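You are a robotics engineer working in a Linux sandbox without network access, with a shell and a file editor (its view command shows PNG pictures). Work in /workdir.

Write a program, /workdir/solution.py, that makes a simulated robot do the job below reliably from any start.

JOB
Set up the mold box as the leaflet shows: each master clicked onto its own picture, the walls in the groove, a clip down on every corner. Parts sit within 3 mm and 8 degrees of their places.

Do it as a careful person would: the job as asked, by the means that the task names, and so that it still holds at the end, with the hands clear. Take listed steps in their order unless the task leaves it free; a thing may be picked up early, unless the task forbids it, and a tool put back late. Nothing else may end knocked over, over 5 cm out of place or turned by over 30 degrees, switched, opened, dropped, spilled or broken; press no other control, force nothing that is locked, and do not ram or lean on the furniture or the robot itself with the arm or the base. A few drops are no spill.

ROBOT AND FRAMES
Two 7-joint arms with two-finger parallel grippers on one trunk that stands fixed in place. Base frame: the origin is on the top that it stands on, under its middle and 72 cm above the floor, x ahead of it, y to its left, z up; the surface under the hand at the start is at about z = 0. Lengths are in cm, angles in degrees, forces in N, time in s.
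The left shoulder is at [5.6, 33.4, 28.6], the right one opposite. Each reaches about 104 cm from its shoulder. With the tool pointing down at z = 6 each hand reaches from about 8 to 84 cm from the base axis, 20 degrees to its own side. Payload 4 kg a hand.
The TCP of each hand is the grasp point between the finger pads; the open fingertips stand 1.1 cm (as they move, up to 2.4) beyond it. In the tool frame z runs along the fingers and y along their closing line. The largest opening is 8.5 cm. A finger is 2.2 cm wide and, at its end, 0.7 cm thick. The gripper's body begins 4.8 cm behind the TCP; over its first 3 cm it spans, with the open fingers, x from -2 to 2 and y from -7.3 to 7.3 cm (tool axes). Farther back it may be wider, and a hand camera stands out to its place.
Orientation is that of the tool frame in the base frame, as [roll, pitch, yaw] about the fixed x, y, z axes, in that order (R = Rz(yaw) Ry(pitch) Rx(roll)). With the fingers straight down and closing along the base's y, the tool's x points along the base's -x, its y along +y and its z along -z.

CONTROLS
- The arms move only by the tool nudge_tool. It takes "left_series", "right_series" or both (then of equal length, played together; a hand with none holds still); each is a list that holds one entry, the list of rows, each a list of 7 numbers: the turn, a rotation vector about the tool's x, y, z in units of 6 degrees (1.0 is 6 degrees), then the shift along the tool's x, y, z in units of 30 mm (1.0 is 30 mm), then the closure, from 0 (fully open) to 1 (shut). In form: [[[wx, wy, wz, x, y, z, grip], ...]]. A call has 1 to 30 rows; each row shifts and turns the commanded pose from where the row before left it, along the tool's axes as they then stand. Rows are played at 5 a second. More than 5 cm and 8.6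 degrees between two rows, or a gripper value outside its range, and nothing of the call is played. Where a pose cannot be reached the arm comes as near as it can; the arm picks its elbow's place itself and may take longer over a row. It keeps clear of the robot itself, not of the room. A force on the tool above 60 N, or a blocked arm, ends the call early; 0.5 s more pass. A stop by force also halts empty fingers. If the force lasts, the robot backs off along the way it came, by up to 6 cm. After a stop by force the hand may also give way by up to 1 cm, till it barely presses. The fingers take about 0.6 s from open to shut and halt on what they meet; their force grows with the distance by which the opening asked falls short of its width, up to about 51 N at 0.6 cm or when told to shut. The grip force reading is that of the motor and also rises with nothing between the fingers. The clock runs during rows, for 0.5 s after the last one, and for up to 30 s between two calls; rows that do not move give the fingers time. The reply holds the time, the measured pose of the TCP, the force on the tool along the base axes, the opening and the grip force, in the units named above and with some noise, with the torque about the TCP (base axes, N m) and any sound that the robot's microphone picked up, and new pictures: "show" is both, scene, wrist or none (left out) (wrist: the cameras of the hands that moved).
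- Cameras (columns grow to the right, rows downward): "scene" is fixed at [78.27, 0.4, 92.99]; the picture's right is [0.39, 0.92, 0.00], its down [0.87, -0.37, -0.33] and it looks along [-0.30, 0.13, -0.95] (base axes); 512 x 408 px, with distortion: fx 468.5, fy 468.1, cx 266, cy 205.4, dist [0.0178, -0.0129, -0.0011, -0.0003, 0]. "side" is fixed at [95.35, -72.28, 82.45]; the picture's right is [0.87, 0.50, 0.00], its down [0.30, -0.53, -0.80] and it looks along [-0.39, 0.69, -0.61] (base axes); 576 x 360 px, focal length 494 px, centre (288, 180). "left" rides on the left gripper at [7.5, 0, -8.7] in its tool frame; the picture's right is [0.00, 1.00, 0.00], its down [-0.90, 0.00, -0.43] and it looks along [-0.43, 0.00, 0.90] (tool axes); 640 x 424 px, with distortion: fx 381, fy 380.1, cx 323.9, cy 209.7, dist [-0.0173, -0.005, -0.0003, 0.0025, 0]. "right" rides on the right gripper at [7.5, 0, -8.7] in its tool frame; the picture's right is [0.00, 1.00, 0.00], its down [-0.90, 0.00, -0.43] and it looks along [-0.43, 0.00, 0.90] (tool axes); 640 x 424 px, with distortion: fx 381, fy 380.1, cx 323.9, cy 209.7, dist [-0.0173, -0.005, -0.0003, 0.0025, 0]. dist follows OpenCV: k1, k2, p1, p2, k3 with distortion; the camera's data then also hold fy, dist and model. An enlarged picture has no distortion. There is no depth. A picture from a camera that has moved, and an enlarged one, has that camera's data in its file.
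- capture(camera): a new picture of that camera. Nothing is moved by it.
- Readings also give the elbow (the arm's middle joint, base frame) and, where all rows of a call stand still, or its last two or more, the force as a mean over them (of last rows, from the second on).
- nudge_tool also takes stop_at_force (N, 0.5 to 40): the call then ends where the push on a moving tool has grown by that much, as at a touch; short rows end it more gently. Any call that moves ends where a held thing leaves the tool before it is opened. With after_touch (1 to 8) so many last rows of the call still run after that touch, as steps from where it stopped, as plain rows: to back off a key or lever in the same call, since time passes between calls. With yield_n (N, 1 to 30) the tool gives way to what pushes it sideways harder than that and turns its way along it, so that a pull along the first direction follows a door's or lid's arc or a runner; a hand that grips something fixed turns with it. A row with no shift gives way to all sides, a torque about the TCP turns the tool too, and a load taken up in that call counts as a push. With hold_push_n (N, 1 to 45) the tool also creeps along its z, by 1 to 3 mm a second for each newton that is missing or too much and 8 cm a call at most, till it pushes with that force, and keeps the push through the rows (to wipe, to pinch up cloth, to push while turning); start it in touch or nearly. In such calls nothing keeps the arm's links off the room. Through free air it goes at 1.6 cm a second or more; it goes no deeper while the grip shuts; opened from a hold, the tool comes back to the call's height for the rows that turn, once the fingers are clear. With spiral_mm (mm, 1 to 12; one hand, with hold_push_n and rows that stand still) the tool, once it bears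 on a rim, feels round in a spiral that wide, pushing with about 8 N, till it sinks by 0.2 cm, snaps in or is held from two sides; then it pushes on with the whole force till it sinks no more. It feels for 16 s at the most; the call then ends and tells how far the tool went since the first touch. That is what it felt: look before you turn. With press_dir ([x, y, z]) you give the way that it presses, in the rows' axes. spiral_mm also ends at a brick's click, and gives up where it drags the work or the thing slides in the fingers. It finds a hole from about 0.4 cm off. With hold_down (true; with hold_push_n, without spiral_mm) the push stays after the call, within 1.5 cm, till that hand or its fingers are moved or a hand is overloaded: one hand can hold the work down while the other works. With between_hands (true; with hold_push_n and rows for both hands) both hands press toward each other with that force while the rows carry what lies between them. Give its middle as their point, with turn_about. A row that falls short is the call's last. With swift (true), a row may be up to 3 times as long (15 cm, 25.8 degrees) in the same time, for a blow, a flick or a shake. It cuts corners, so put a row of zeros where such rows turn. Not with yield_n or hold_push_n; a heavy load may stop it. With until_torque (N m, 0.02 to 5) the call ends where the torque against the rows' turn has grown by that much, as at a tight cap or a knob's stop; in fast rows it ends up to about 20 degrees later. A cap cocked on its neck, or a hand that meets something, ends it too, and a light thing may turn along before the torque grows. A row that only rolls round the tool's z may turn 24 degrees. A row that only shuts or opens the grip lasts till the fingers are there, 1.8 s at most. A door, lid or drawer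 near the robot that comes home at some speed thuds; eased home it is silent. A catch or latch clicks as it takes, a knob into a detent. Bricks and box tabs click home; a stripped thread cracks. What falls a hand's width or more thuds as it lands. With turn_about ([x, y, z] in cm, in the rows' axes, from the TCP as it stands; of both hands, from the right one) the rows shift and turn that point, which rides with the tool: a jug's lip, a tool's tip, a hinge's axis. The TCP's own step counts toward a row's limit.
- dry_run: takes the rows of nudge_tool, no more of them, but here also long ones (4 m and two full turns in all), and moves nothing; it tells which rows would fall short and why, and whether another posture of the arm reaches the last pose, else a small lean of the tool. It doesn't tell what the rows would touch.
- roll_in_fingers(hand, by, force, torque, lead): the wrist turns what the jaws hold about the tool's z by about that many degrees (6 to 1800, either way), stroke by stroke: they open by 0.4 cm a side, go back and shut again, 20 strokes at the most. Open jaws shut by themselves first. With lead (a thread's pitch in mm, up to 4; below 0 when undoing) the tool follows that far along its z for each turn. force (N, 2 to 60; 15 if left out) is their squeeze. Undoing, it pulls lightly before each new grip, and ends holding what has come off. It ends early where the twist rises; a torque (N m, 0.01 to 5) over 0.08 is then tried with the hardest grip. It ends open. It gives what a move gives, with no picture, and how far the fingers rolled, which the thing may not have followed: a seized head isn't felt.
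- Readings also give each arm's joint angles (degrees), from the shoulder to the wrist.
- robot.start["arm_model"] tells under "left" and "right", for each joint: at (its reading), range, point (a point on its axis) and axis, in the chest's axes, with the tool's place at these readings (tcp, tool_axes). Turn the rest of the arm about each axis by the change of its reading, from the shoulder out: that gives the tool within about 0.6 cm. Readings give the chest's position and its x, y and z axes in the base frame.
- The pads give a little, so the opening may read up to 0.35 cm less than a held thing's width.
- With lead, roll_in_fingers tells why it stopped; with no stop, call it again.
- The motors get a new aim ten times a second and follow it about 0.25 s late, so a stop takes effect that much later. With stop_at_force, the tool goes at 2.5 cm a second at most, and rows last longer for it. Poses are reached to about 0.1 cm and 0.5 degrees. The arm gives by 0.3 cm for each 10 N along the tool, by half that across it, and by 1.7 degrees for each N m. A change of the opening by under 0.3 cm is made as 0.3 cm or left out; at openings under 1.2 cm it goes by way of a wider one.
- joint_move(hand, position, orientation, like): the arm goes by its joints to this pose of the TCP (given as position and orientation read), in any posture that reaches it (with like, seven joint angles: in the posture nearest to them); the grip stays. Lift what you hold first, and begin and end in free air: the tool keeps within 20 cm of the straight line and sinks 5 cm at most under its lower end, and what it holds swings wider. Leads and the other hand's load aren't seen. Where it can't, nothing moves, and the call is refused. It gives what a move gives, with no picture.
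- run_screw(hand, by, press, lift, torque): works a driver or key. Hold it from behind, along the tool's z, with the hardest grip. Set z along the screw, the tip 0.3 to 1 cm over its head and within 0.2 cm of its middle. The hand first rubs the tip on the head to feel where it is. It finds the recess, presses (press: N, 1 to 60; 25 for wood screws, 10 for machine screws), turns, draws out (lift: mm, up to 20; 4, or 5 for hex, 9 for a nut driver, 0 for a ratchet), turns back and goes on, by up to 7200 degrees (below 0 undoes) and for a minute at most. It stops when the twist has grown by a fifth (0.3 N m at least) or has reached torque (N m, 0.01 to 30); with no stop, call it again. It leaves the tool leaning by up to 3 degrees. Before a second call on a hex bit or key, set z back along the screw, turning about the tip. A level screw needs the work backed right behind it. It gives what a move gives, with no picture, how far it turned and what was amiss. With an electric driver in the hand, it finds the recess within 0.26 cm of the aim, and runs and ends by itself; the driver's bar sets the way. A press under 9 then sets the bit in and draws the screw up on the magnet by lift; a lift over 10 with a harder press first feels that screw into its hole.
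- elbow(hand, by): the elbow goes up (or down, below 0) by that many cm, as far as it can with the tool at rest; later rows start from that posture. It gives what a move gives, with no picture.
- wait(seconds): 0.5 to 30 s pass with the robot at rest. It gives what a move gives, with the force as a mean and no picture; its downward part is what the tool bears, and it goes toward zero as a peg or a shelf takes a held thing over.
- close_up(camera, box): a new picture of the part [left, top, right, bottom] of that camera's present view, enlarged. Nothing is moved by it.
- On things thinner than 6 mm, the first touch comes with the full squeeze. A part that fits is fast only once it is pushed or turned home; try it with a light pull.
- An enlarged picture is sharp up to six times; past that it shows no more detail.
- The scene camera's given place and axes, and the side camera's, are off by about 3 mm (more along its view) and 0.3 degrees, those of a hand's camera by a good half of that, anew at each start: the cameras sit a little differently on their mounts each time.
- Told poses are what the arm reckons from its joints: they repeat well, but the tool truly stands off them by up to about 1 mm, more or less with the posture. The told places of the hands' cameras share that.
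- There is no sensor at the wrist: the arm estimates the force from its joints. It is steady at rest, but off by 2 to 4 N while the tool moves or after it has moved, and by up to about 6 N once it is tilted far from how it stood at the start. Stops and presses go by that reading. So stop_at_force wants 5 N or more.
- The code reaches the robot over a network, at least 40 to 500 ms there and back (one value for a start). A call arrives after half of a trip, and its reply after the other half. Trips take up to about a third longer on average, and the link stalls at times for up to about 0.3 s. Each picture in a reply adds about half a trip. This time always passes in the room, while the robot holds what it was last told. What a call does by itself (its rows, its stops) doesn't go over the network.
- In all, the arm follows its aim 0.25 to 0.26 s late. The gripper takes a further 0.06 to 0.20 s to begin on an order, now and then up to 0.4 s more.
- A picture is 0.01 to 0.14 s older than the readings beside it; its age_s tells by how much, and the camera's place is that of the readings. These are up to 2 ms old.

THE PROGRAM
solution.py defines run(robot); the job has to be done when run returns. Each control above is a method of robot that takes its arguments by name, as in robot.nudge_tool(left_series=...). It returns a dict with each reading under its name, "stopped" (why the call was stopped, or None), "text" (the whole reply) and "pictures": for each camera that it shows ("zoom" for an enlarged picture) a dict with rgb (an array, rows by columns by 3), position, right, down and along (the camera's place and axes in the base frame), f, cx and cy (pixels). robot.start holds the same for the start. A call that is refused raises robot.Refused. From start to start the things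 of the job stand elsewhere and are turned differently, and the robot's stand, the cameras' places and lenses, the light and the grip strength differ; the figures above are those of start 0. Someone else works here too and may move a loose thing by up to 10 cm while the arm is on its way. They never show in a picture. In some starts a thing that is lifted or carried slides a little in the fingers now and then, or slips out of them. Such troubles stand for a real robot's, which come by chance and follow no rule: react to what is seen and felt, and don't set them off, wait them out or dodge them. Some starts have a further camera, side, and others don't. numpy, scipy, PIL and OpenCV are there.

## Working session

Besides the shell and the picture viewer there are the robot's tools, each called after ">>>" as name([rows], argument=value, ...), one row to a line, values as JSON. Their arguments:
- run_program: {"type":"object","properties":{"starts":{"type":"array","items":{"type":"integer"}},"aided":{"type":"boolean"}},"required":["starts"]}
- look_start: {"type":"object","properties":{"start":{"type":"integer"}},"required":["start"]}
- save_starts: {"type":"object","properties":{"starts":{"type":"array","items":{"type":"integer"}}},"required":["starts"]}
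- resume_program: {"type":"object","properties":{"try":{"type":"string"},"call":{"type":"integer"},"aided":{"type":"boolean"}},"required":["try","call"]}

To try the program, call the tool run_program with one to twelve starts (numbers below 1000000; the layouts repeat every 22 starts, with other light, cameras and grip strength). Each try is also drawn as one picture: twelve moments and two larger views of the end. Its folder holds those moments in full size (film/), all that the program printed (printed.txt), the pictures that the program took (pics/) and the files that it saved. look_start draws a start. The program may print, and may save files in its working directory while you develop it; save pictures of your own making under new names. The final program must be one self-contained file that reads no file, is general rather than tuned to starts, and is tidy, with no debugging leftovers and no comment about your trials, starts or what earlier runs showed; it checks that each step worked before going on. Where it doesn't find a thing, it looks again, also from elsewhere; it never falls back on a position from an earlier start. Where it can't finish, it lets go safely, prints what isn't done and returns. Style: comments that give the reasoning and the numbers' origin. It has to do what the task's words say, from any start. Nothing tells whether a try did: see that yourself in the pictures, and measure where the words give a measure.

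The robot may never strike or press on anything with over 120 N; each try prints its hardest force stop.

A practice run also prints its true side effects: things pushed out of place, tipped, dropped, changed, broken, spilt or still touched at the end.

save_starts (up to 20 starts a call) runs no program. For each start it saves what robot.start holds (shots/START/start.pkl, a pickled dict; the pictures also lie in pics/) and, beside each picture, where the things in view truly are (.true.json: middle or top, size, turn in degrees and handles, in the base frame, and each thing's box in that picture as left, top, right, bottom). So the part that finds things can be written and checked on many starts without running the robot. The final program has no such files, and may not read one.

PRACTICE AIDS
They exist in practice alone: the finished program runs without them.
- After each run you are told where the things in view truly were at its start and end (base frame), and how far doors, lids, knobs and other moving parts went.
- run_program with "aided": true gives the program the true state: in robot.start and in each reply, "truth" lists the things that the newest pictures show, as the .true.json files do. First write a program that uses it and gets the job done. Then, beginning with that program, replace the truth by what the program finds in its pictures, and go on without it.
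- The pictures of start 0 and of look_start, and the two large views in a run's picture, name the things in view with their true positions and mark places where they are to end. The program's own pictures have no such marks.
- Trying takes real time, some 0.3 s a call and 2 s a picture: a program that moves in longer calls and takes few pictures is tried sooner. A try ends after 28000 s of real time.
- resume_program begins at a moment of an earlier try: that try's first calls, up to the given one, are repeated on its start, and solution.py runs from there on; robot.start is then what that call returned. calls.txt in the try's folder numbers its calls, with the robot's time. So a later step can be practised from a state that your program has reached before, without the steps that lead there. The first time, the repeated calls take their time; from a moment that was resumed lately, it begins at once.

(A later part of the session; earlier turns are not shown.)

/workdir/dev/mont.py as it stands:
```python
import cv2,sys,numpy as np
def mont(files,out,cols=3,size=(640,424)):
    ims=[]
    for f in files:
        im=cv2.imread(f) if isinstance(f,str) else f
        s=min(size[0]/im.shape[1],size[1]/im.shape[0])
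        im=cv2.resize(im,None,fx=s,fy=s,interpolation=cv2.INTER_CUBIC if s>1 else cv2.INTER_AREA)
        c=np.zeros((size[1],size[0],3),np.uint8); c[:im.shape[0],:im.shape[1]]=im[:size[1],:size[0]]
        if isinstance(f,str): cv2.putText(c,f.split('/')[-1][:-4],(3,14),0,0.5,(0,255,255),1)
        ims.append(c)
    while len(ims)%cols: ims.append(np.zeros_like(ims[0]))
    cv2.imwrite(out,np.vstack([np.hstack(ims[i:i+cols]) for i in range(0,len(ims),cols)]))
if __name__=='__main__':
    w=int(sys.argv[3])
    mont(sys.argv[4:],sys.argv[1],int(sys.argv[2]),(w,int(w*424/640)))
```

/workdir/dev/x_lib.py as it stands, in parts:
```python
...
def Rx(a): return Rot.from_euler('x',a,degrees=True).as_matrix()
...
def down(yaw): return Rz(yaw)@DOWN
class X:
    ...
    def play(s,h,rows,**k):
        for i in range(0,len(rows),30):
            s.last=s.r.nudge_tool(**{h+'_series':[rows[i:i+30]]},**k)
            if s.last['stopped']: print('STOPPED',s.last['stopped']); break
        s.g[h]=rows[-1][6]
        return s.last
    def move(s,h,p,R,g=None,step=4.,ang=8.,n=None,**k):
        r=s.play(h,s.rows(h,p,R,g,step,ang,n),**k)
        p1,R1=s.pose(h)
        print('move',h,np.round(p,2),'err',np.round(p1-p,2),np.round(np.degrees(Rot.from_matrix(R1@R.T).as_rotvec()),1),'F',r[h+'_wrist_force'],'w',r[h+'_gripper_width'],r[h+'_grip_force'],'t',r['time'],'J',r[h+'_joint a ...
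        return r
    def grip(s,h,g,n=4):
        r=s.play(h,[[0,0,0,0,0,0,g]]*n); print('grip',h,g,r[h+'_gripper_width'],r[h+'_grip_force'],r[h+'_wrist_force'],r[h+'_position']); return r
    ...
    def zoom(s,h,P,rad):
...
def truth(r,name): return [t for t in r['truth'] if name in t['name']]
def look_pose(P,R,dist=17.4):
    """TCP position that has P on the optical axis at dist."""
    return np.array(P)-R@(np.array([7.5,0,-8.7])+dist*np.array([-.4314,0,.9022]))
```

```bash
cd /workdir; cut -c1-150 runs/007_start2/printed.txt | head -50; python3 dev/mont.py view/a.png 4 480 $(ls runs/007_start2/pics/*.png | grep -v 000_ | tail -n 20)
```

```text
move left [40 40 30] err [-0.03 -0.03  0.02] [-0.2 -0.1 -0. ] F [1.1, 0.1, 0.9] w 8.52 0.0 t 2.2 J [-64.8, 15.6, -66.1, 99.7, 14.6, 74.3, 175.4] {}
move right [52.93  0.   11.35] err [ 0.05  0.   -0.04] [-0.1  0.2  0. ] F [-0.9, -0.2, 0.0] w 8.52 0.0 t 4.5 J [16.8, 71.2, -49.6, 37.5, 28.9, 101.2, 
move right [48.87  0.   11.74] err [ 0.01 -0.08  0.06] [ 0.1 -0.3 -0.1] F [1.1, -0.2, 0.0] w 8.52 0.1 t 6.3 J [12.9, 50.5, -47.1, 81.3, 38.9, 64.8, 11
move right [49.44  0.98 11.74] err [-0.05  0.07 -0.05] [-0.1 -0.2  0.1] F [-0.1, -1.0, 0.3] w 8.52 0.0 t 8.6 J [20.3, 47.6, -33.6, 78.8, 27.9, 61.8, 6
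move right [50.56  0.98 11.74] err [ 0.01 -0.03  0.04] [-0.1  0.3 -0.1] F [-1.0, 0.0, 0.8] w 8.52 0.0 t 10.9 J [27.2, 45.6, -18.5, 76.4, 15.0, 60.6, 1
move right [51.13  0.   11.74] err [-0.02  0.06  0.02] [ 0.5 -0.1 -0.1] F [-0.6, 0.3, 0.3] w 8.52 0.0 t 13.2 J [34.2, 43.6, -3.2, 78.0, 2.2, 58.2, -37
move right [47.07 -0.   11.35] err [ 0.05 -0.1   0.08] [-0.2  0.2  0. ] F [0.7, 0.1, 0.0] w 8.52 0.1 t 14.7 J [61.5, 34.0, 17.6, 107.1, 21.0, 24.8, -6
move right [50.56 -0.98 11.74] err [-0.03  0.01 -0.06] [-0.3  0.1 -0. ] F [0.6, 1.0, 1.0] w 8.52 0.1 t 17.4 J [44.1, 42.9, 14.9, 80.5, -11.6, 58.4, -8
move right [52.4  -4.16 12.65] err [ 0.01 -0.03  0.02] [-0.  -0.1  0.3] F [0.7, -1.3, -0.1] w 8.52 0.0 t 19.2 J [27.1, 42.6, 6.6, 80.3, -22.0, 61.3, -
move right [50.    5.68 12.2 ] err [ 0.06 -0.01 -0.02] [-0.  -0.4  0. ] F [0.2, -0.8, 0.9] w 8.52 0.0 t 23.9 J [43.9, 59.3, -12.1, 48.2, 22.9, 89.4, 3
move right [50.06  5.67 15.18] err [-0.04  0.07 -0.01] [ 0.1 -0.1 -0.2] F [0.0, -0.4, -0.2] w 8.52 0.0 t 25.7 J [44.2, 57.8, -12.1, 45.7, 22.6, 93.1, 
move right [ 37.9  -15.43  10.55] err [-0.02 -0.01  0.1 ] [ 0.  -0.2  0. ] F [0.7, -0.4, 0.2] w 8.52 0.1 t 27.9 J [-28.3, 35.6, -50.1, 126.7, 6.2, 21.
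move right [ 37.88 -15.44  13.65] err [ 0.06  0.01 -0.03] [-0.2  0.5 -0.1] F [-0.4, -1.0, -1.0] w 8.52 0.0 t 28.9 J [-31.6, 32.1, -54.3, 124.3, 3.8, 2
move right [ 37.9  -11.8   10.04] err [-0.05  0.   -0.05] [ 0.1 -0.1 -0.2] F [1.0, -0.4, 0.4] w 8.52 0.0 t 30.2 J [14.3, 30.2, -26.4, 114.9, 20.6, 39.
move right [ 37.85 -11.8   12.99] err [-0.06  0.02  0.04] [ 0.1 -0.1  0.1] F [0.5, 0.7, -0.5] w 8.52 0.1 t 31.2 J [12.5, 26.8, -28.6, 113.1, 18.0, 44.
move right [ 38.6  -12.5   10.04] err [ 0.12 -0.04 -0.03] [0.  0.  0.2] F [0.0, -0.8, 0.8] w 8.52 0.1 t 34.4 J [30.0, 27.6, -2.6, 114.9, 2.0, 37.5, -3
move right [ 38.72 -12.54  13.01] err [-0.05  0.01  0.06] [ 0.  -0.2  0.1] F [1.2, -0.1, -0.7] w 8.52 0.1 t 35.3 J [29.8, 24.1, -2.8, 113.1, 1.8, 42.8
move right [ 41.44 -12.5    9.29] err [-0.03  0.01 -0.06] [-0.1  0.5  0. ] F [0.1, -1.0, 0.2] w 8.52 0.1 t 36.5 J [20.3, 42.0, -5.8, 92.0, -5.1, 64.9,
move right [ 41.41 -12.49  12.23] err [-0.01  0.03  0.04] [ 0.  -0.2 -0. ] F [0.7, -0.7, 0.5] w 8.52 0.1 t 37.4 J [20.3, 39.0, -5.9, 90.8, -5.1, 68.8,
move right [ 63.9  -29.33  10.55] err [-0.05 -0.14 -0.16] [ 0.4  0.2 -0.2] F [-0.2, 0.0, 1.1] w 8.52 0.1 t 40.6 J [-27.8, 56.6, -38.5, 71.8, 6.9, 60.4
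move right [ 63.85 -29.47  13.39] err [-0.01  0.09  0.  ] [-0.2 -0.1 -0.1] F [-0.3, -0.5, -1.5] w 8.52 0.2 t 41.5 J [-27.8, 54.1, -39.1, 70.5, 6.2, 63
move right [ 63.9  -25.7   10.04] err [ 0.02 -0.01 -0.  ] [-0.2 -0.   0.2] F [-0.7, -0.6, -1.2] w 8.52 0.1 t 43.0 J [-4.7, 50.5, -24.0, 71.6, 21.0, 62
move right [ 63.92 -25.71  13.04] err [-0.08  0.03  0.04] [ 0.1 -0.1  0. ] F [0.6, 0.0, -0.6] w 8.52 0.0 t 43.9 J [-5.0, 48.3, -24.7, 70.0, 20.1, 65.7
move right [ 64.6  -26.4   10.04] err [ 0.1  -0.03  0.01] [ 0.   0.3 -0.1] F [0.6, -0.7, 1.3] w 8.52 0.0 t 46.9 J [5.2, 49.0, -2.0, 70.0, 1.7, 61.4, -
move right [ 50 -19  15] err [-0.06 -0.12 -0.02] [ 0.  -0.2 -0. ] F [-0.1, -0.1, 0.4] w 8.52 0.1 t 50.0 J [-0.5, 33.0, -27.2, 96.8, 17.9, 54.4, 56.6] 
move right [ 50 -19  15] err [-0.02  0.11 -0.03] [ 0.  -0.  -0.1] F [0.3, 0.6, -0.3] w 8.52 0.1 t 53.0 J [-13.7, 40.9, -51.6, 95.8, 35.8, 61.3, 130.9]
[0.02, 0, 0] [-0.01  0.    0.02] [180.0, -0.1, -180.0] [0.7, 0.5, 0.8]
[0.02, 0, 0] [-0.01  0.   -0.02] [180.0, 0.0, -180.0] [0.6, 0.5, 0.8]
[0.02, 0, 0] [ 0.08 -0.1  -0.  ] [180.0, 0.0, -180.0] [0.9, 0.9, -0.3]
[0.05, 0, 0] [0.05 0.11 0.01] [180.0, -0.1, -180.0] [1.8, 0.0, -0.4]
[-0.05, 0, 0] [-0.05 -0.09 -0.01] [180.0, 0.0, -180.0] [0.9, 0.1, 0.7]
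[-0.05, 0, 0] [-0.07  0.07  0.  ] [-179.9, -0.1, -180.0] [0.6, -1.0, 0.3]
[0, 0.02, 0] [ 0.02 -0.03 -0.01] [180.0, 0.0, -180.0] [0.3, -1.1, 0.5]
[0, 0.02, 0] [0. 0. 0.] [180.0, 0.0, -180.0] [0.3, -1.1, 0.6]
[0, 0.05, 0] [-0.01  0.14  0.01] [-179.9, 0.0, -180.0] [0.8, -0.2, 0.1]
[0, -0.05, 0] [ 0.02 -0.15 -0.  ] [180.0, 0.0, -180.0] [0.4, -1.3, -0.2]
[0, 0, 0.05] [-0.01  0.   -0.01] [180.0, 0.0, -180.0] [0.4, -1.4, -0.1]
[0, 0, -0.05] [ 0.01 -0.    0.01] [180.0, 0.0, -180.0] [0.4, -1.3, -0.1]
[0, 0, 1] [-0.09  0.05  0.92] [180.0, 0.0, -180.0] [0.5, -0.4, 0.0]
[0, 0, -1] [ 0.03  0.03 -1.05] [180.0, 0.0, -180.0] [0.7, -0.2, 0.0]
[0, 0, 0] [ 0.01 -0.01  0.04] [180.0, -0.1, -180.0] [0.7, -0.2, 0.0]
[0, 0, 0] [-0.    0.   -0.01] [180.0, 0.0, -180.0] [0.7, -0.3, 0.1]
move right [ 50.5 -19.   10. ] err [ 0.02  0.06 -0.01] [ 0.   0.3 -0.2] F [1.2, -0.1, 0.7] w 2.6 0.0 t 69.7 J [1.1, 38.3, -25.0, 98.3, 20.3, 48.2, 54.
move right [ 50.5 -19.    6.2] err [ 0.01 -0.05  0.07] [ 0.  -0.4  0.4] F [-0.3, -0.9, -0.1] w 2.6 0.1 t 70.6 J [2.4, 41.4, -23.0, 100.9, 22.9, 41.9, 
grip right 1.0 0.48 38.7 [-1.1, -0.7, -0.3] [50.49, -19.06, 6.24]
move right [ 50.5 -19.   10. ] err [-0.01 -0.01 -0.05] [ 0.1  0.2 -0.1] F [-1.6, -1.2, -0.6] w 0.48 38.9 t 74.7 J [1.0, 38.2, -25.0, 98.5, 20.4, 48.0,
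move right [50 -5 20] err [-0.02  0.06 -0.02] [-0.1  0.2 -0.1] F [0.0, -1.3, -0.5] w 0.48 39.5 t 76.4 J [17.1, 36.8, -26.8, 78.9, 16.9, 68.4, 44.3] {}
move right [50 -5 20] err [-0.02  0.02  0.02] [-0.2 -0.3 -0. ] F [0.4, 0.2, 0.5] w 0.48 38.6 t 79.4 J [6.8, 42.4, -48.4, 78.9, 32.3, 72.7, 122.9] {}
move left [50.    6.32 15.05] err [0.   0.02 0.05] [ 0.2  0.  -0.3] F [2.9, -2.0, 1.3] w 8.52 0.1 t 83.9 J [-41.3, 95.3, -59.2, 98.8, -38.8, 46.9, 145
move left [44.18  6.65 17.32] err [ 0.2   0.32 -0.  ] [ 0.3 -0.5  0.6] F [3.9, -1.8, -0.3] w 8.52 0.0 t 86.4 J [-57.6, 124.3, -81.1, 138.4, -18.6, -23
```

View /workdir/view/a.png

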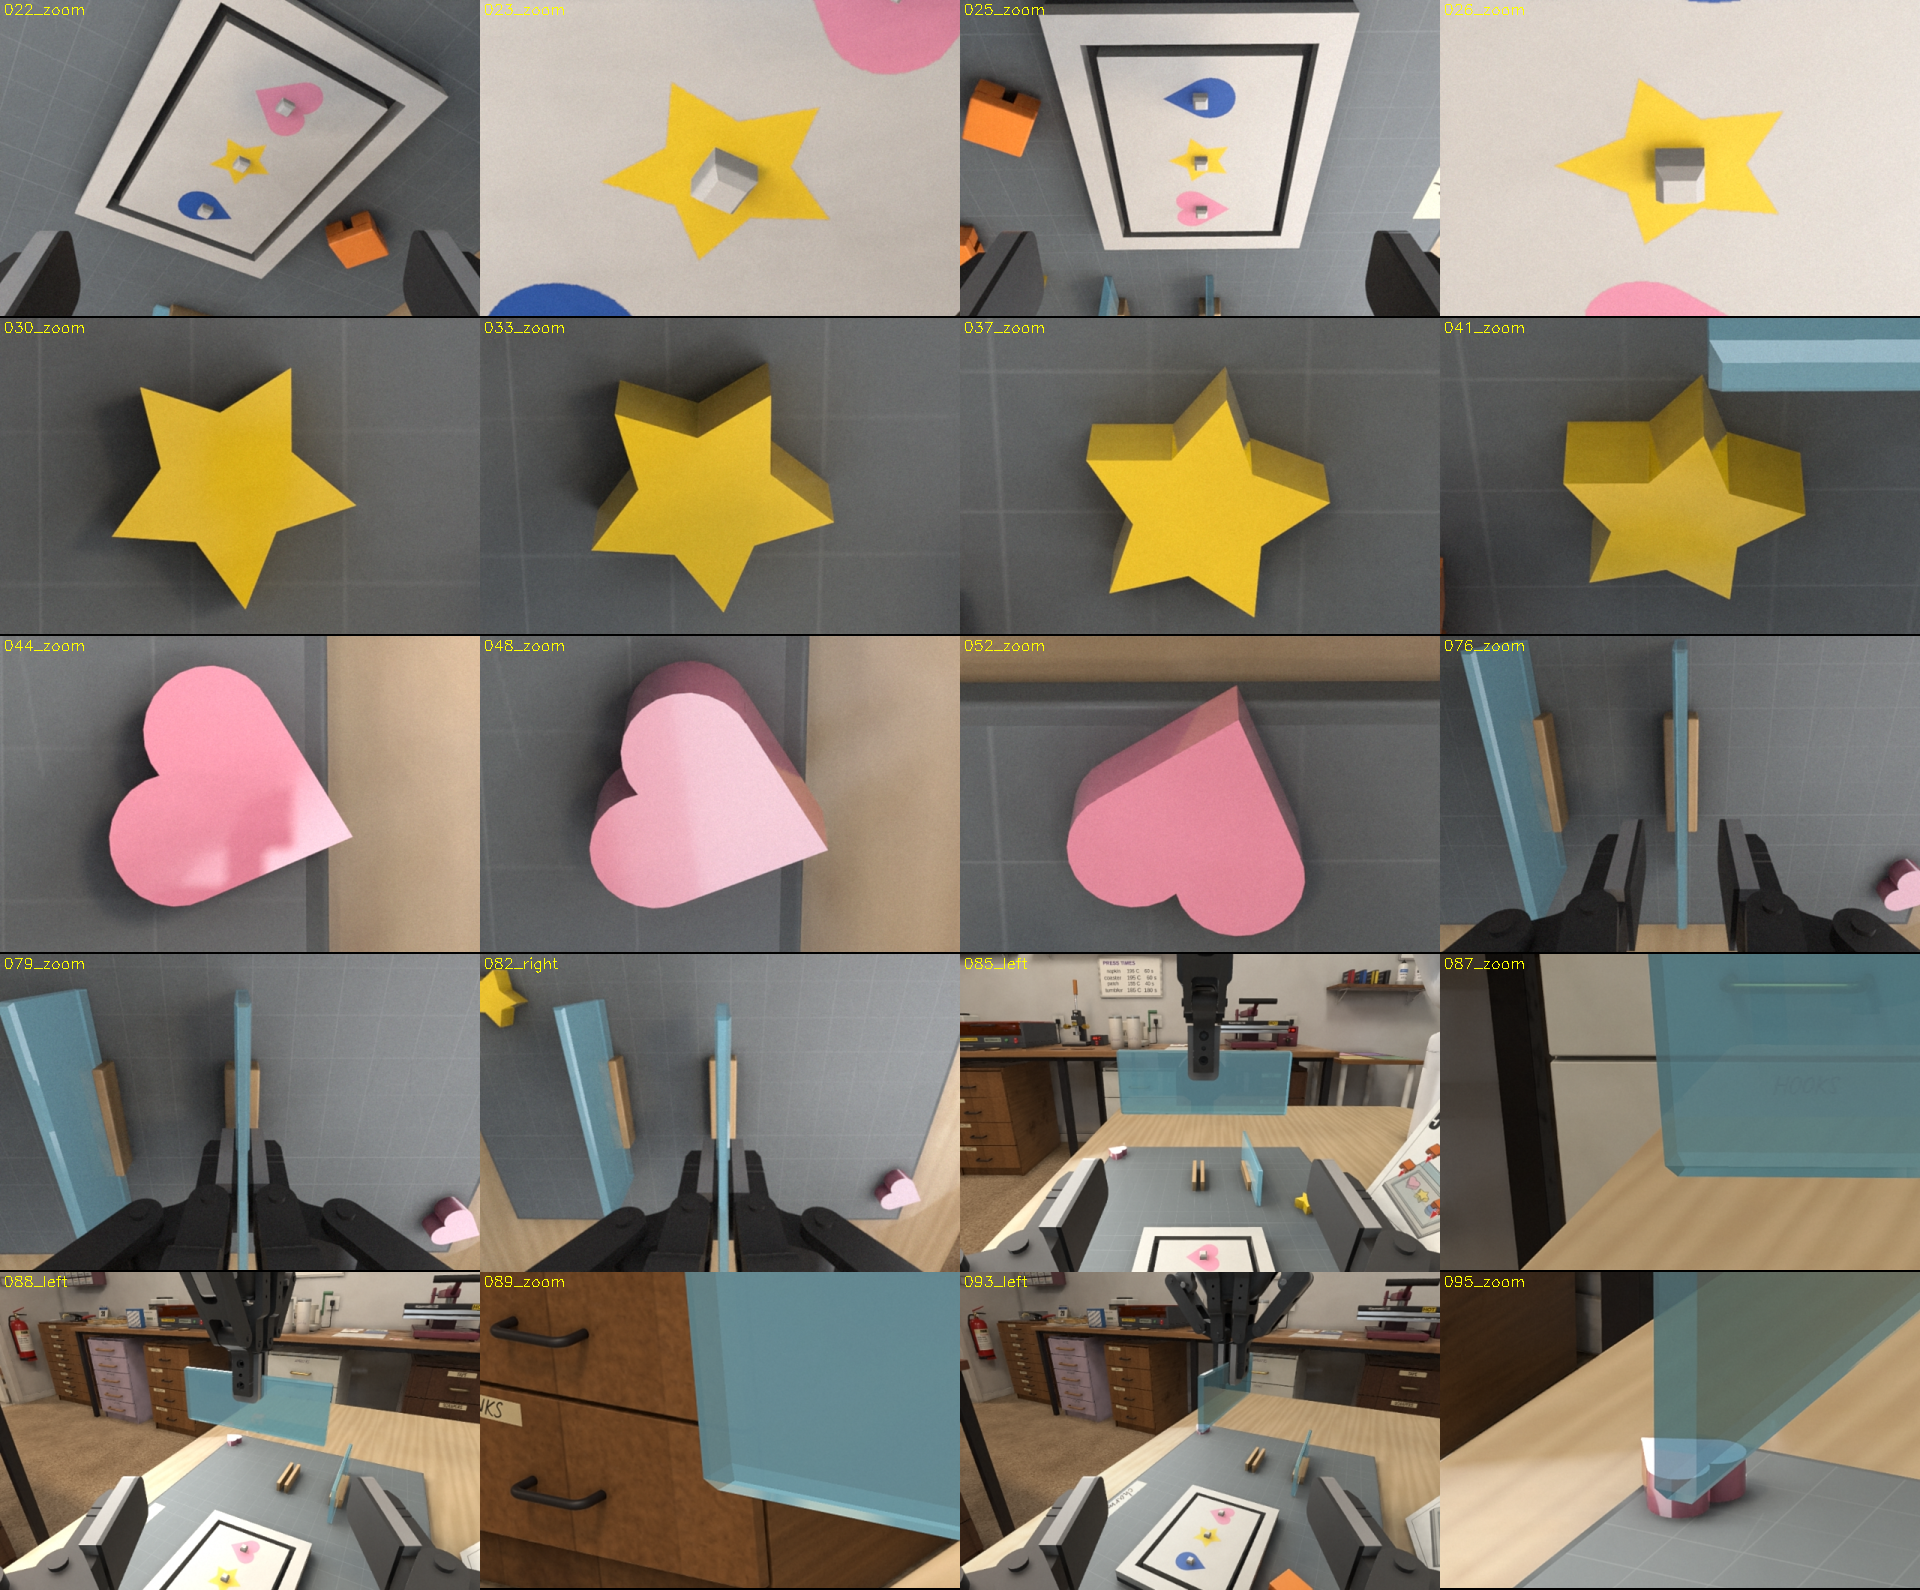

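```bash
cd /workdir; cat > dev/meas.py <<'E'
import numpy as np,cv2,json,glob,sys
from scipy.optimize import least_squares
from scipy.spatial.transform import Rotation as Rot
def load(f):
    d=json.load(open(f[:-4]+'.json')); d['rgb']=cv2.imread(f)[:,:,::-1].copy(); return d
class V:
    def __init__(s,p):
        s.c=np.array(p['position']); A=np.array([p['right'],p['down'],p['along']]); u,_,vt=np.linalg.svd(A); s.A=u@vt
        s.f=p['f']; s.o=np.array([p['cx']-.5,p['cy']-.5]); s.im=cv2.GaussianBlur(p['rgb'].astype(np.float32),(0,0),.7); s.rgb=p['rgb']
    def proj(s,P):
        q=(P-s.c)@s.A.T; return s.f*q[...,:2]/q[...,2:]+s.o
    def back(s,uv,z):
        d=np.concatenate([(uv-s.o)/s.f,np.ones(uv.shape[:-1]+(1,))],-1)@s.A
        return s.c+d*((z-s.c[2])/d[...,2:])
def seg(poly,z,step=.15,closed=True,trim=.15):
    P=[];T=[]
    for a,b in zip(poly,np.roll(poly,-1,0)):
        L=np.linalg.norm(b-a); 
        for t in np.arange(trim,L-trim,step): P.append([*(a+(b-a)*t/L),z]); T.append([*((b-a)/L),0])
    return np.array(P),np.array(T)
def rect(a,b): return np.array([[a,b],[-a,b],[-a,-b],[a,-b]],float)
def find(v,P,T,L):
    u=v.proj(P); t=v.proj(P+.01*T)-u; t/=np.linalg.norm(t,axis=1,keepdims=True); n=t[:,::-1]*[1,-1]
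    o=np.arange(-L-1,L+1.01,.5); G=(u[:,None]+o[None,:,None]*n[:,None]).astype(np.float32)
    pr=cv2.remap(v.im,G[...,0],G[...,1],cv2.INTER_CUBIC,borderMode=cv2.BORDER_REPLICATE)
    g=np.linalg.norm(pr[:,2:]-pr[:,:-2],axis=2); k=g[:,1:-1].argmax(1)+1; i=np.arange(len(k))
    a,b,c=g[i,k-1],g[i,k],g[i,k+1]; d=o[k+1]+.5*np.clip(.5*(a-c)/(a-2*b+c-1e-6),-1,1)
    H,W=v.im.shape[:2]; ok=(b>8)&(u[:,0]>5)&(u[:,1]>5)&(u[:,0]<W-5)&(u[:,1]<H-5)
    return u+d[:,None]*n,n,ok
if __name__=='__main__':
    fs=sorted(glob.glob('runs/007_start2/pics/*zoom.png'))
    vs=[V(load(f)) for f in fs[:14]]; vs=[v for v in vs if v.f<1500]
    R0=Rot.from_euler('z',90,degrees=True).as_matrix()
    dims=np.array([6.3,4.55,5.72,3.97]); 
    def model(d):
        return [seg(rect(7.5,5.75),0),seg(rect(6.3,4.55),0),seg(rect(5.72,3.97),0)]
    M=model(dims)
    def pts(d): return np.vstack([M[0][0],M[1][0]*[d[0]/6.3,d[1]/4.55,1],M[2][0]*[d[2]/5.72,d[3]/3.97,1]])
    T=np.vstack([m[1] for m in M])
    for v in vs:
        x=np.r_[np.zeros(6),dims]
        def W(x): return pts(x[6:])@(Rot.from_rotvec(x[:3]).as_matrix()@R0).T+[50,0,2.4]+x[3:6]
        for L in (7,4,2,2):
            q,n,ok=find(v,W(x),T@R0.T,L)
            r=least_squares(lambda x:((v.proj(W(x))-q)*n).sum(1)[ok],x,loss='cauchy',f_scale=L/8); x=r.x
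        print(np.round(v.A[2],2),'rot',np.round(np.degrees(x[:3]),2),'t',np.round(x[3:6],3),'dims',np.round(x[6:],3),'rms',np.median(abs(r.fun)).round(3),ok.sum())
E
python3 dev/meas.py
```

```text
[ 0.01 -0.   -1.  ] rot [0.01 0.01 0.17] t [0.091 0.084 0.318] dims [6.255 4.503 5.734 3.983] rms 0.05 842
[ 0.44 -0.   -0.9 ] rot [-0.08  0.06  0.16] t [-0.057  0.052  0.318] dims [6.256 4.501 5.733 3.982] rms 0.051 880
[ 0.22 -0.37 -0.9 ] rot [0.04 0.1  0.16] t [-0.001  0.132  0.351] dims [6.249 4.499 5.73  3.991] rms 0.073 814
[-0.22 -0.37 -0.9 ] rot [0.01 0.09 0.15] t [0.082 0.105 0.317] dims [6.249 4.501 5.73  3.988] rms 0.067 818
[-0.43  0.01 -0.9 ] rot [-0.02  0.01  0.19] t [0.124 0.03  0.302] dims [6.255 4.503 5.734 3.98 ] rms 0.05 880
[-0.01 -0.01 -1.  ] rot [-0.13  0.16  0.14] t [-0.03   0.047  0.281] dims [6.254 4.503 5.734 3.984] rms 0.053 845
[-0.22  0.37 -0.9 ] rot [-0.08  0.08  0.14] t [0.066 0.013 0.319] dims [6.249 4.499 5.729 3.988] rms 0.067 813
[-0.33  0.56 -0.76] rot [-0.06  0.05  0.16] t [ 0.11  -0.08   0.313] dims [6.251 4.499 5.731 3.979] rms 0.078 845
[ 0.   -0.71 -0.7 ] rot [0.01 0.17 0.12] t [0.043 0.239 0.293] dims [6.25  4.506 5.733 3.985] rms 0.058 880
```

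```bash
cd /workdir; cat > dev/meas2.py <<'E'
from meas import *
fs=sorted(glob.glob('runs/007_start2/pics/*zoom.png'))
allv=[V(load(f)) for f in fs[:21]]; vs=[v for v in allv if v.f<1500 and v in allv[:14]]
R0=Rot.from_euler('z',90,degrees=True).as_matrix()
M=[seg(rect(7.5,5.75),0),seg(rect(6.26,4.51),0),seg(rect(5.74,3.99),0)]
P=np.vstack([m[0] for m in M]);T=np.vstack([m[1] for m in M])
obs=[]
for v in vs:
    x=np.zeros(6)
    def W(x): return P@(Rot.from_rotvec(x[:3]).as_matrix()@R0).T+[50,0,2.4]+x[3:6]
    for L in (7,4,2,2):
        q,n,ok=find(v,W(x),T@R0.T,L)
        x=least_squares(lambda x:((v.proj(W(x))-q)*n).sum(1)[ok],x,loss='cauchy',f_scale=L/8).x
    obs.append((v.A@Rot.from_rotvec(x[:3]).as_matrix(),v.A@(np.array([50,0,2.4])+x[3:]-v.c)))
def res(x):
    out=[]
    E=Rot.from_rotvec(x[:3]).as_matrix()
    for v,(Rc,tc) in zip(vs,obs):
        Rw=v.A.T@E@Rc; tw=v.c+v.A.T@(E@tc+x[3:6])
        out.append(np.r_[tw-[50,0,2.4]-x[6:9],(Rot.from_matrix(Rw).as_rotvec()-[0,0,x[9]])*20])
    return np.array(out)
r=least_squares(lambda x:res(x).ravel(),np.zeros(10)); print(np.degrees(r.x[:3]),r.x[3:6],r.x[6:9],np.degrees(r.x[9])); print(np.round(res(r.x),3))
x=r.x; E=Rot.from_rotvec(x[:3]).as_matrix()
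for v in allv: v.c=v.c+v.A.T@x[3:6]; v.A=E.T@v.A
import pickle; pickle.dump((x,),open('dev/cal7.pkl','wb'))
# rectified tops
def rectify(v,c,z,half,s=150):
    g=np.arange(-half,half,1/s)+.5/s; X,Y=np.meshgrid(g,-g)
    Pw=np.stack([c[0]-Y,c[1]+X,0*X+z],-1); u=v.proj(Pw).astype(np.float32)
    return cv2.remap(v.rgb,u[...,0],u[...,1],cv2.INTER_CUBIC)
E
cd dev; ln -sf ../runs runs; cd ..; PYTHONPATH=dev python3 dev/meas2.py
```

```text
Traceback (most recent call last):
  File "/workdir/dev/meas2.py", line 1, in <module>
    from meas import *
  File "/workdir/dev/meas.py", line 1, in <module>
    import numpy as np,cv2,json,glob,sys
ModuleNotFoundError: No module named 'cv2'
```

```bash
cd /workdir; rm dev/runs; echo $PYTHONPATH; python3 dev/meas2.py
```

```text
[-0.03208662 -0.07928829  0.2037289 ] [ 0.01752446 -0.0807212   0.30068179] [0.03349853 0.05875755 0.0069233 ] -0.055288762296129404
[[-0.008  0.015 -0.002 -0.023  0.011  0.008]
 [-0.017 -0.016  0.002 -0.022  0.026 -0.001]
 [-0.008  0.002  0.032  0.023  0.012  0.007]
 [ 0.004 -0.014 -0.003  0.005  0.045 -0.009]
 [ 0.019 -0.016 -0.014 -0.011 -0.001  0.011]
 [ 0.002 -0.004 -0.04  -0.016  0.041 -0.005]
 [ 0.006  0.023 -0.004 -0.032  0.054 -0.002]
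 [ 0.003  0.005  0.011 -0.015  0.024 -0.   ]
 [-0.001  0.006  0.018 -0.004  0.028 -0.009]]
```

```bash
cd /workdir; cat > dev/meas3.py <<'E'
from meas import *
import pickle
x,=pickle.load(open('dev/cal7.pkl','rb')); E=Rot.from_rotvec(x[:3]).as_matrix()
def cv(f):
    v=V(load(f)); v.c=v.c+v.A.T@x[3:6]; v.A=E.T@v.A; return v
def rectify(v,c,z,yaw=90,half=2,s=120):
    g=np.arange(-half,half,1/s)+.5/s; X,Y=np.meshgrid(g,-g); a=np.radians(yaw)
    Pw=np.stack([c[0]+X*np.cos(a)-Y*np.sin(a),c[1]+X*np.sin(a)+Y*np.cos(a),0*X+z],-1); u=v.proj(Pw).astype(np.float32)
    im=cv2.remap(v.rgb,u[...,0],u[...,1],cv2.INTER_CUBIC)[:,:,::-1].copy()
    return im
def outline(im,s=120,half=2):
    hsv=cv2.cvtColor(im,cv2.COLOR_BGR2HSV); m=(hsv[...,1]>55).astype(np.uint8)
    cs,_=cv2.findContours(m,cv2.RETR_EXTERNAL,cv2.CHAIN_APPROX_NONE); c=max(cs,key=cv2.contourArea)
    p=cv2.approxPolyDP(c,2.0,True)[:,0]; c=c[:,0]
    f=lambda p:np.c_[(p[:,0]+.5)/s-half,half-(p[:,1]+.5)/s]
    return f(p),f(c)
if __name__=='__main__':
    ims=[]
    for f,dy in (('009',-3.7),('010',0),('011',3.7)):
        im=rectify(cv(f'runs/005_start2/pics/{f}_zoom.png'),[50.03,.06+dy],2.4); ims.append(im); p,c=outline(im); print(np.round(p,2).tolist(),c.min(0),c.max(0))
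    ims.append(rectify(cv('runs/005_start2/pics/010_zoom.png'),[50.03,.06],2.9))
    for f,c,z,yaw in (('007_start2/pics/044',[63.9,-26.4],2.1,72),('007_start2/pics/030',[37.9,-12.5],2.1,-101),('005_start2/pics/003',[67.2,1.6],1.1,-154),('005_start2/pics/014',[41.1,2.2],2.6,-118)):
        im=rectify(cv(f'runs/{f}_zoom.png'),c,z,yaw); ims.append(im); p,c=outline(im); print(np.round(p,2).tolist(),c.min(0),c.max(0))
    for im in ims:
        for k in range(0,480,60): im[k,::3]=0; im[::3,k]=0
    cv2.imwrite('view/a.png',np.vstack([np.hstack(ims[:4]),np.hstack(ims[4:])]))
E
python3 dev/meas3.py
```

```text
[[-0.9, 1.32], [-1.16, 1.19], [-1.29, 1.08], [-1.39, 0.95], [-1.48, 0.75], [-1.5, 0.48], [-1.47, 0.31], [-1.38, 0.11], [-1.24, -0.07], [-0.0, -1.45], [1.34, 0.1], [1.45, 0.32], [1.47, 0.5], [1.45, 0.76], [1.35, 0.95], [1.23, 1.1], [1.05, 1.25], [0.87, 1.32], [0.47, 1.32], [0.3, 1.25], [0.11, 1.12], [0.0, 0.97], [-0.02, 0.97], [-0.1, 1.09], [-0.2, 1.17], [-0.4, 1.29], [-0.5, 1.32]] [-1.49583333 -1.45416667] [1.47083333 1.32916667]
[[0.03, 1.58], [-0.5, 0.69], [-1.36, 0.52], [-1.45, 0.48], [-0.78, -0.25], [-0.9, -1.24], [0.04, -0.82], [0.94, -1.25], [0.82, -0.25], [1.5, 0.49], [0.53, 0.69]] [-1.45416667 -1.24583333] [1.49583333 1.57916667]
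[[0.05, 1.56], [-0.0, 1.52], [-0.87, 0.19], [-1.0, -0.12], [-1.03, -0.35], [-1.0, -0.68], [-0.87, -0.97], [-0.73, -1.16], [-0.48, -1.33], [-0.23, -1.43], [-0.09, -1.45], [0.28, -1.43], [0.55, -1.32], [0.77, -1.17], [0.94, -0.95], [1.05, -0.7], [1.06, -0.5], [1.09, -0.45], [1.05, -0.1], [0.94, 0.17]] [-1.02916667 -1.44583333] [1.0875 1.5625]
[[-1.05, 1.32], [-1.2, 1.2], [-1.3, 1.07], [-1.41, 0.85], [-1.44, 0.67], [-1.41, 0.4], [-1.33, 0.2], [-0.69, -0.57], [-0.61, -0.57], [-0.61, -0.6], [-0.55, -0.55], [-0.44, -0.56], [-0.36, -0.72], [-0.25, -0.81], [-0.15, -0.81], [0.02, -0.75], [0.07, -0.77], [0.08, -0.75], [0.12, -0.75], [0.11, -0.78], [0.17, -0.73], [0.19, -0.76], [0.3, -0.79], [0.23, -0.79], [0.24, -0.81], [0.31, -0.8], [0.3, -0.79], [0.33, -0.76], [0.35, -0.82], [0.4, -0.82], [0.4, -0.85], [0.41, -0.81], [0.47, -0.87], [0.5, -0.85], [0.5, -0.9], [0.59, -0.81], [0.6, -0.84], [1.46, 0.18], [1.55, 0.39], [1.58, 0.68], [1.56, 0.8], [1.48, 1.01], [1.32, 1.21], [1.18, 1.32], [1.0, 1.4], [0.79, 1.44], [0.52, 1.4], [0.35, 1.33], [0.2, 1.23], [0.08, 1.08], [-0.03, 1.2], [-0.17, 1.31], [-0.4, 1.41], [-0.55, 1.44], [-0.84, 1.41]] [-1.4375     -0.89583333] [1.57916667 1.4375    ]
[[-0.04, 1.42], [-0.47, 0.65], [-0.57, 0.54], [-0.65, 0.55], [-0.65, 0.52], [-0.74, 0.5], [-0.78, 0.52], [-0.77, 0.5], [-1.53, 0.33], [-1.37, 0.12], [-0.85, -0.43], [-0.96, -1.44], [-0.85, -1.42], [-0.24, -1.13], [-0.23, -1.15], [-0.09, -1.05], [-0.0, -1.04], [0.9, -1.45], [0.91, -1.34], [0.8, -0.44], [1.48, 0.33], [1.19, 0.41], [0.92, 0.45], [0.9, 0.48], [0.92, 0.51], [0.88, 0.46], [0.83, 0.5], [0.81, 0.47], [0.79, 0.5], [0.8, 0.53], [0.77, 0.48], [0.71, 0.5], [0.69, 0.54], [0.66, 0.5], [0.48, 0.55], [-0.0, 1.41]] [-1.52916667 -1.45416667] [1.47916667 1.42083333]
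[[-1.2, 2.0], [-2.0, 0.38], [-2.0, -1.25], [-1.35, -1.26], [-1.21, -1.29], [-1.2, -1.27], [-0.69, -1.38], [-0.43, -1.5], [-0.41, -1.48], [-0.07, -1.65], [0.42, -2.0], [1.5, -2.0], [2.0, -0.97], [2.0, 2.0]] [-1.99583333 -1.99583333] [1.99583333 1.99583333]
[[-1.3, 1.3], [-1.35, 1.16], [-1.35, -1.23], [-1.29, -1.28], [-1.15, -1.3], [1.14, -1.31], [1.2, -1.29], [1.25, -1.19], [1.26, 1.25], [1.22, 1.29], [1.15, 1.3], [-1.22, 1.33]] [-1.3625 -1.3125] [1.27083333 1.32916667]
```

View /workdir/view/a.png

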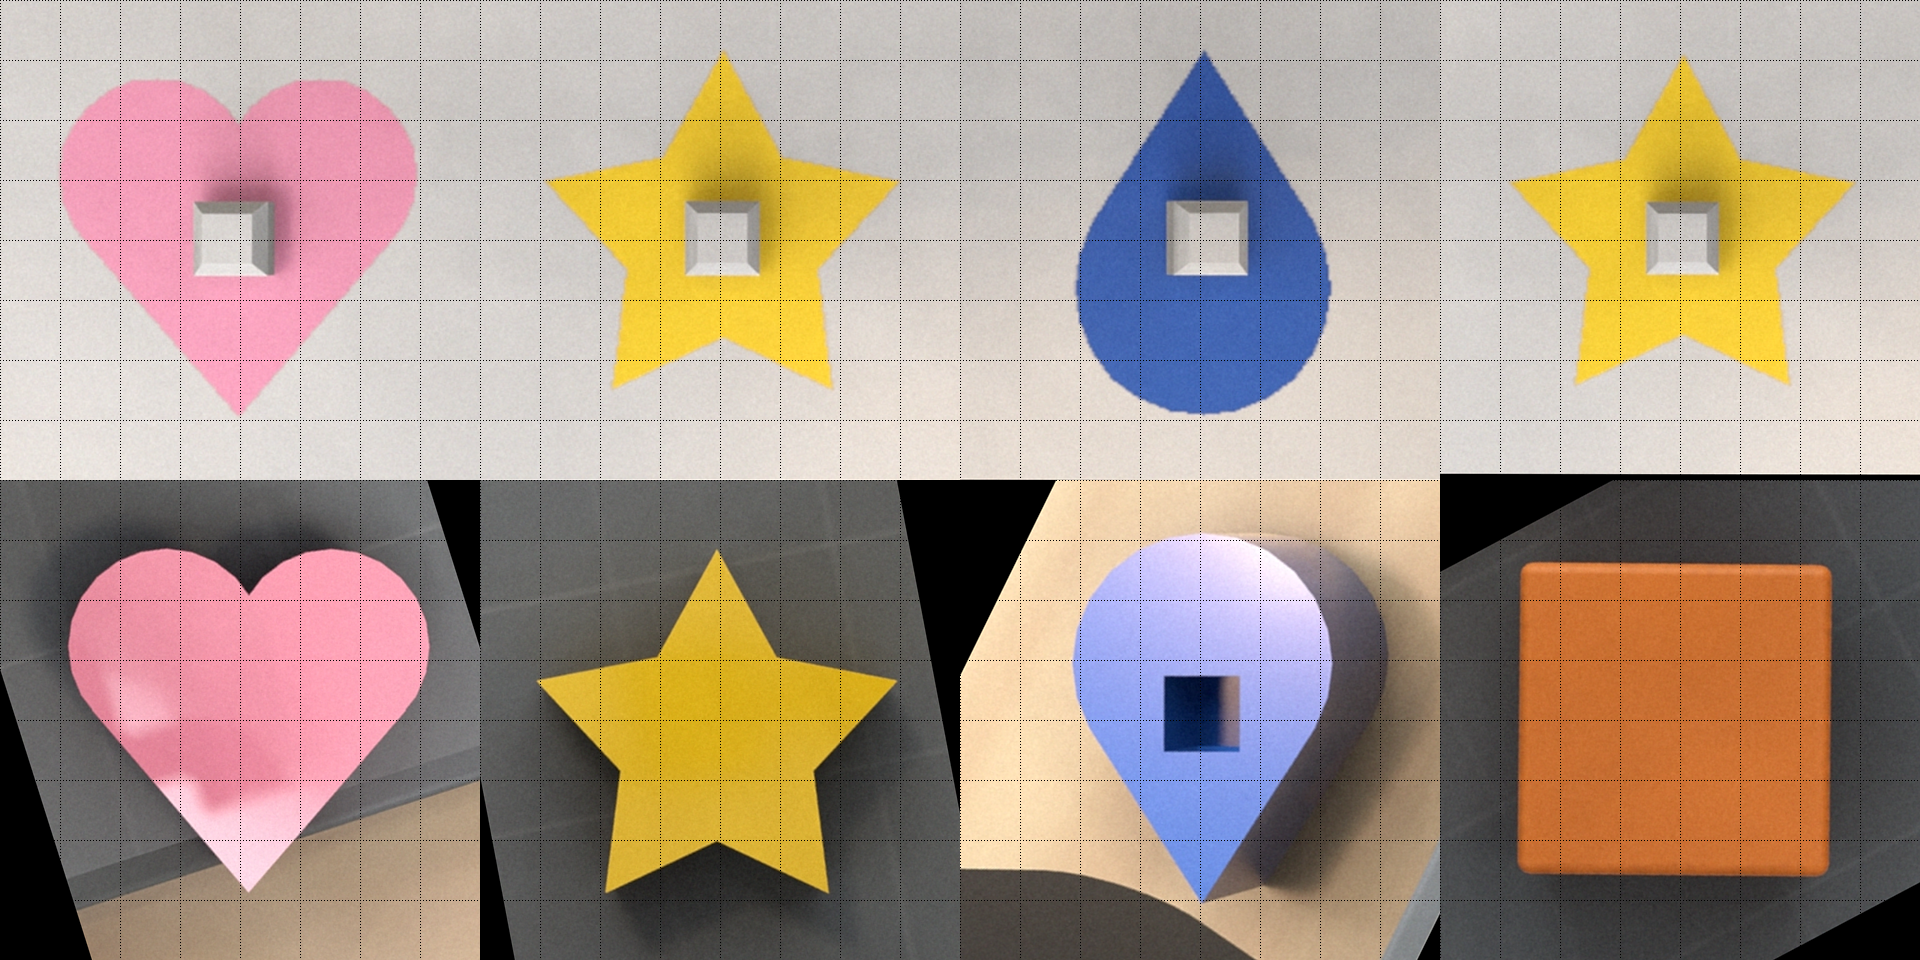

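```bash
cd /workdir; cat > dev/e4.py <<'E'
def cam_pose(P,along,up,dist):
    a=np.array(along,float); a/=np.linalg.norm(a); d=-np.array(up,float); d-=a*(d@a); d/=np.linalg.norm(d); r=np.cross(d,a)
    C=np.array([[0,1,0],[-.9022,0,-.4314],[-.4314,0,.9022]])
    R=np.array([r,d,a]).T@C
    return look_pose(P,R,dist),R
def tip(w): return 1.1+np.sqrt(5.75**2-(3.7-(8.5-w)/2)**2)-4.4
def step_down(x,h,n,dz,fmax=45):
    for i in range(n):
        r=x.play(h,[[0,0,0,0,0,dz/3,x.g[h]],[0,0,0,0,0,0,x.g[h]],[0,0,0,0,0,0,x.g[h]]])
        extra=[l for l in r['text'].split('\n') if not l.startswith(('left_','right_','time','chest'))]
        print('  ',r[h+'_position'],r[h+'_wrist_force'],r[h+'_torque'],r[h+'_gripper_width'],extra)
        if r[h+'_wrist_force'][2]>fmax: break
def run(robot):
    x=X(robot); s=robot.start
    h='right'
    x.move('left',[40,40,30],down(0))
    for name,off,px in (('star',-.15,0),('heart',-.07,-3.7)):
        t=truth(s,name)[0]; a=np.radians(t['yaw']); P=np.array(t['centre'])+off*np.array([-np.sin(a),np.cos(a),0])
        yaw=t['yaw'] if name=='star' else t['yaw']-180
        R=down(yaw); x.move(h,[P[0],P[1],14],R,0.5); x.move(h,[P[0],P[1],1.25+2.4],R,0.5,step=2); x.move(h,[P[0],P[1],1.25+2.4],R)
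        x.grip(h,1.); x.zoom(h,P,2.2); x.move(h,[P[0],P[1],14],R)
        x.move(h,[50,-10,25],down(-90)); x.move(h,[50,-10,25],down(0))
        Rh=Rx(90)@down(0); x.move(h,[50,-5,25],Rh)
        Q=np.array([50,-3,25]); p,R=cam_pose(Q,[0,-1,0],[0,0,1],19)
        x.move('left',p,R); x.zoom('left',Q,2.2); x.move('left',[45,30,30],down(0))
        x.move(h,[50,-10,25],down(0))
        R=down(-90); G=np.array([50,px,0.])+(0 if name=='heart' else 0)
        x.move(h,G+[0,0,9],R); x.move(h,G+[0,0,2.4+2.65+0.9],R); x.move(h,G+[0,0,2.4+2.65+0.9],R); x.zoom(h,G+[0,0,3.5],2.5)
        step_down(x,h,22,0.12); x.zoom(h,G+[0,0,3.5],2.5)
        x.grip(h,.55); x.move(h,G+[0,0,12],R,show='wrist'); x.zoom(h,G+[0,0,3],2.5); print(truth(x.last,name))
E
cat dev/x_lib.py dev/e4.py > solution.py; sed -i 's/yaw=t\[.yaw.\] if name==.star. else t\[.yaw.\]-180/yaw=t["yaw"]-180/' solution.py; grep -n 'yaw=t' solution.py
```

```text
69:        yaw=t["yaw"]-180
```

>>> run_program(starts=[2], aided=true)

```text
start 2: the program ran to its end; ended at 131 s after 87 calls; force stops 0; side effects: none; picture: runs/008_start2/film.png
truly, at the start (base frame, cm): long wall middle [50.5, -19.0, 3.4], turned 90.0 degrees; long wall middle [43.5, -19.0, 3.4], turned 90.0 degrees; short wall middle [44.0, 15.5, 3.4], turned -180.0 degrees; short wall middle [44.0, 22.5, 3.4], turned -180.0 degrees; corner clip middle [41.1, 2.2, 1.8], turned -118.0 degrees; corner clip middle [68.0, 22.0, 0.8], turned 46.0 degrees; corner clip middle [35.0, -7.9, 1.8], turned 85.0 degrees; corner clip middle [63.2, 26.7, 1.8], turned 83.0 degrees; heart master middle [63.9, -26.4, 1.6], turned 72.0 degrees; star master middle [37.9, -12.5, 1.6], turned -101.0 degrees; drop master middle [67.2,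 1.6, 0.6], turned -154.0 degrees; mold base plate middle [50.0, 0.0, 2.0], turned 90.0 degrees; mold box leaflet middle [19.5, 5.5, 13.3], turned 93.0 degrees; mold kit board middle [49.0, 0.0, 1.2], turned 90.0 degrees
truly, at the end (base frame, cm): long wall middle [50.5, -19.0, 3.4], turned 90.0 degrees; long wall middle [43.5, -19.0, 3.4], turned 90.0 degrees; short wall middle [44.0, 15.5, 3.4], turned -180.0 degrees; short wall middle [44.0, 22.5, 3.4], turned -180.0 degrees; corner clip middle [41.1, 2.2, 1.8], turned -118.0 degrees; corner clip middle [68.0, 22.0, 0.8], turned 46.0 degrees; corner clip middle [35.0, -7.9, 1.8], turned 85.0 degrees; corner clip middle [63.2, 26.7, 1.8], turned 83.0 degrees; heart master middle [51.0, -3.8, 3.3], turned 89.0 degrees; star master middle [38.7, -21.2, 1.6], turned -96.0 degrees; drop master middle [67.2, 1.6, 0.6], turned -154.0 degrees; mold base plate middle [50.4, 0.4, 2.0], turned 90.0 degrees; mold kit board middle [49.0, 0.0, 1.2], turned 90.0 degrees; mold box leaflet middle [19.5, 5.5, 13.3], turned 93.0 degrees
1.6, 10.8] [-0.37, 0.36, 0.07] 2.79 ["right joints allow a turn about the tool's z of: [280.0, -170.0]"]
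   [50.04, -3.69, 5.66] [-3.4, -2.5, 14.6] [-0.39, 0.37, 0.06] 2.79 ["right joints allow a turn about the tool's z of: [280.0, -170.0]"]
   [50.05, -3.68, 5.66] [-3.9, -2.9, 16.3] [-0.39, 0.4, 0.06] 2.79 ["right joints allow a turn about the tool's z of: [280.0, -170.0]"]
   [50.04, -3.67, 5.66] [-2.9, -2.1, 17.5] [-0.39, 0.4, 0.05] 2.79 ["right joints allow a turn about the tool's z of: [280.0, -170.0]"]
   [50.04, -3.66, 5.66] [-3.4, -2.5, 19.5] [-0.39, 0.42, 0.05] 2.79 ["right joints allow a turn about the tool's z of: [280.0, -170.0]"]
   [50.06, -3.66, 5.66] [-3.9, -2.9, 21.2] [-0.39, 0.43, 0.06] 2.79 ["right joints allow a turn about the tool's z of: [280.0, -170.0]"]
   [50.07, -3.65, 5.66] [-5.0, -3.7, 24.8] [-0.4, 0.46, 0.07] 2.79 ["right joints allow a turn about the tool's z of: [280.0, -170.0]"]
   [50.09, -3.63, 5.66] [-5.5, -4.2, 26.6] [-0.4, 0.49, 0.06] 2.79 ["right joints allow a turn about the tool's z of: [280.0, -170.0]"]
   [50.1, -3.61, 5.64] [-6.0, -4.6, 28.5] [-0.41, 0.49, 0.07] 2.79 ["right joints allow a turn about the tool's z of: [280.0, -170.0]"]
   [50.11, -3.6, 5.63] [-5.1, -3.8, 29.6] [-0.39, 0.47, 0.06] 2.79 ["right joints allow a turn about the tool's z of: [280.0, -170.0]"]
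   [50.12, -3.59, 5.63] [-5.6, -4.2, 31.5] [-0.39, 0.48, 0.07] 2.79 ["right joints allow a turn about the tool's z of: [280.0, -170.0]"]
   [50.14, -3.58, 5.63] [-6.1, -4.6, 33.2] [-0.41, 0.48, 0.07] 2.79 ["right joints allow a turn about the tool's z of: [280.0, -170.0]"]
   [50.15, -3.55, 5.64] [-7.3, -5.3, 36.8] [-0.44, 0.5, 0.06] 2.79 ["right joints allow a turn about the tool's z of: [280.0, -170.0]"]
   [50.17, -3.53, 5.62] [-7.8, -5.8, 38.2] [-0.43, 0.53, 0.06] 2.79 ["right joints allow a turn about the tool's z of: [280.0, -170.0]"]
   [50.18, -3.53, 5.61] [-6.9, -5.0, 39.6] [-0.39, 0.51, 0.06] 2.79 ["right joints allow a turn about the tool's z of: [280.0, -170.0]"]
   [50.2, -3.51, 5.61] [-7.4, -5.4, 41.5] [-0.4, 0.53, 0.05] 2.79 ["right joints allow a turn about the tool's z of: [280.0, -170.0]"]
grip right 0.55 3.8 0.0 [0.6, -0.6, -0.5] [50.2, -3.54, 5.61]
move right [50.  -3.7 12. ] err [-0.09 -0.18 -2.29] [ 0.   0.4 -0.2] F [0.7, -0.6, 0.5] w 3.8 0.1 t 130.5 J [13.7, 47.2, -34.9, 85.2, 29.6, 57.4, 33.6] {}
[{'name': 'heart master', 'centre': [51.0, -3.8, 3.3], 'size': [2.9, 2.8, 1.1], 'yaw': 89.0, 'tilt': 23, 'foot_top_z': [2.0, 4.6]}]
```

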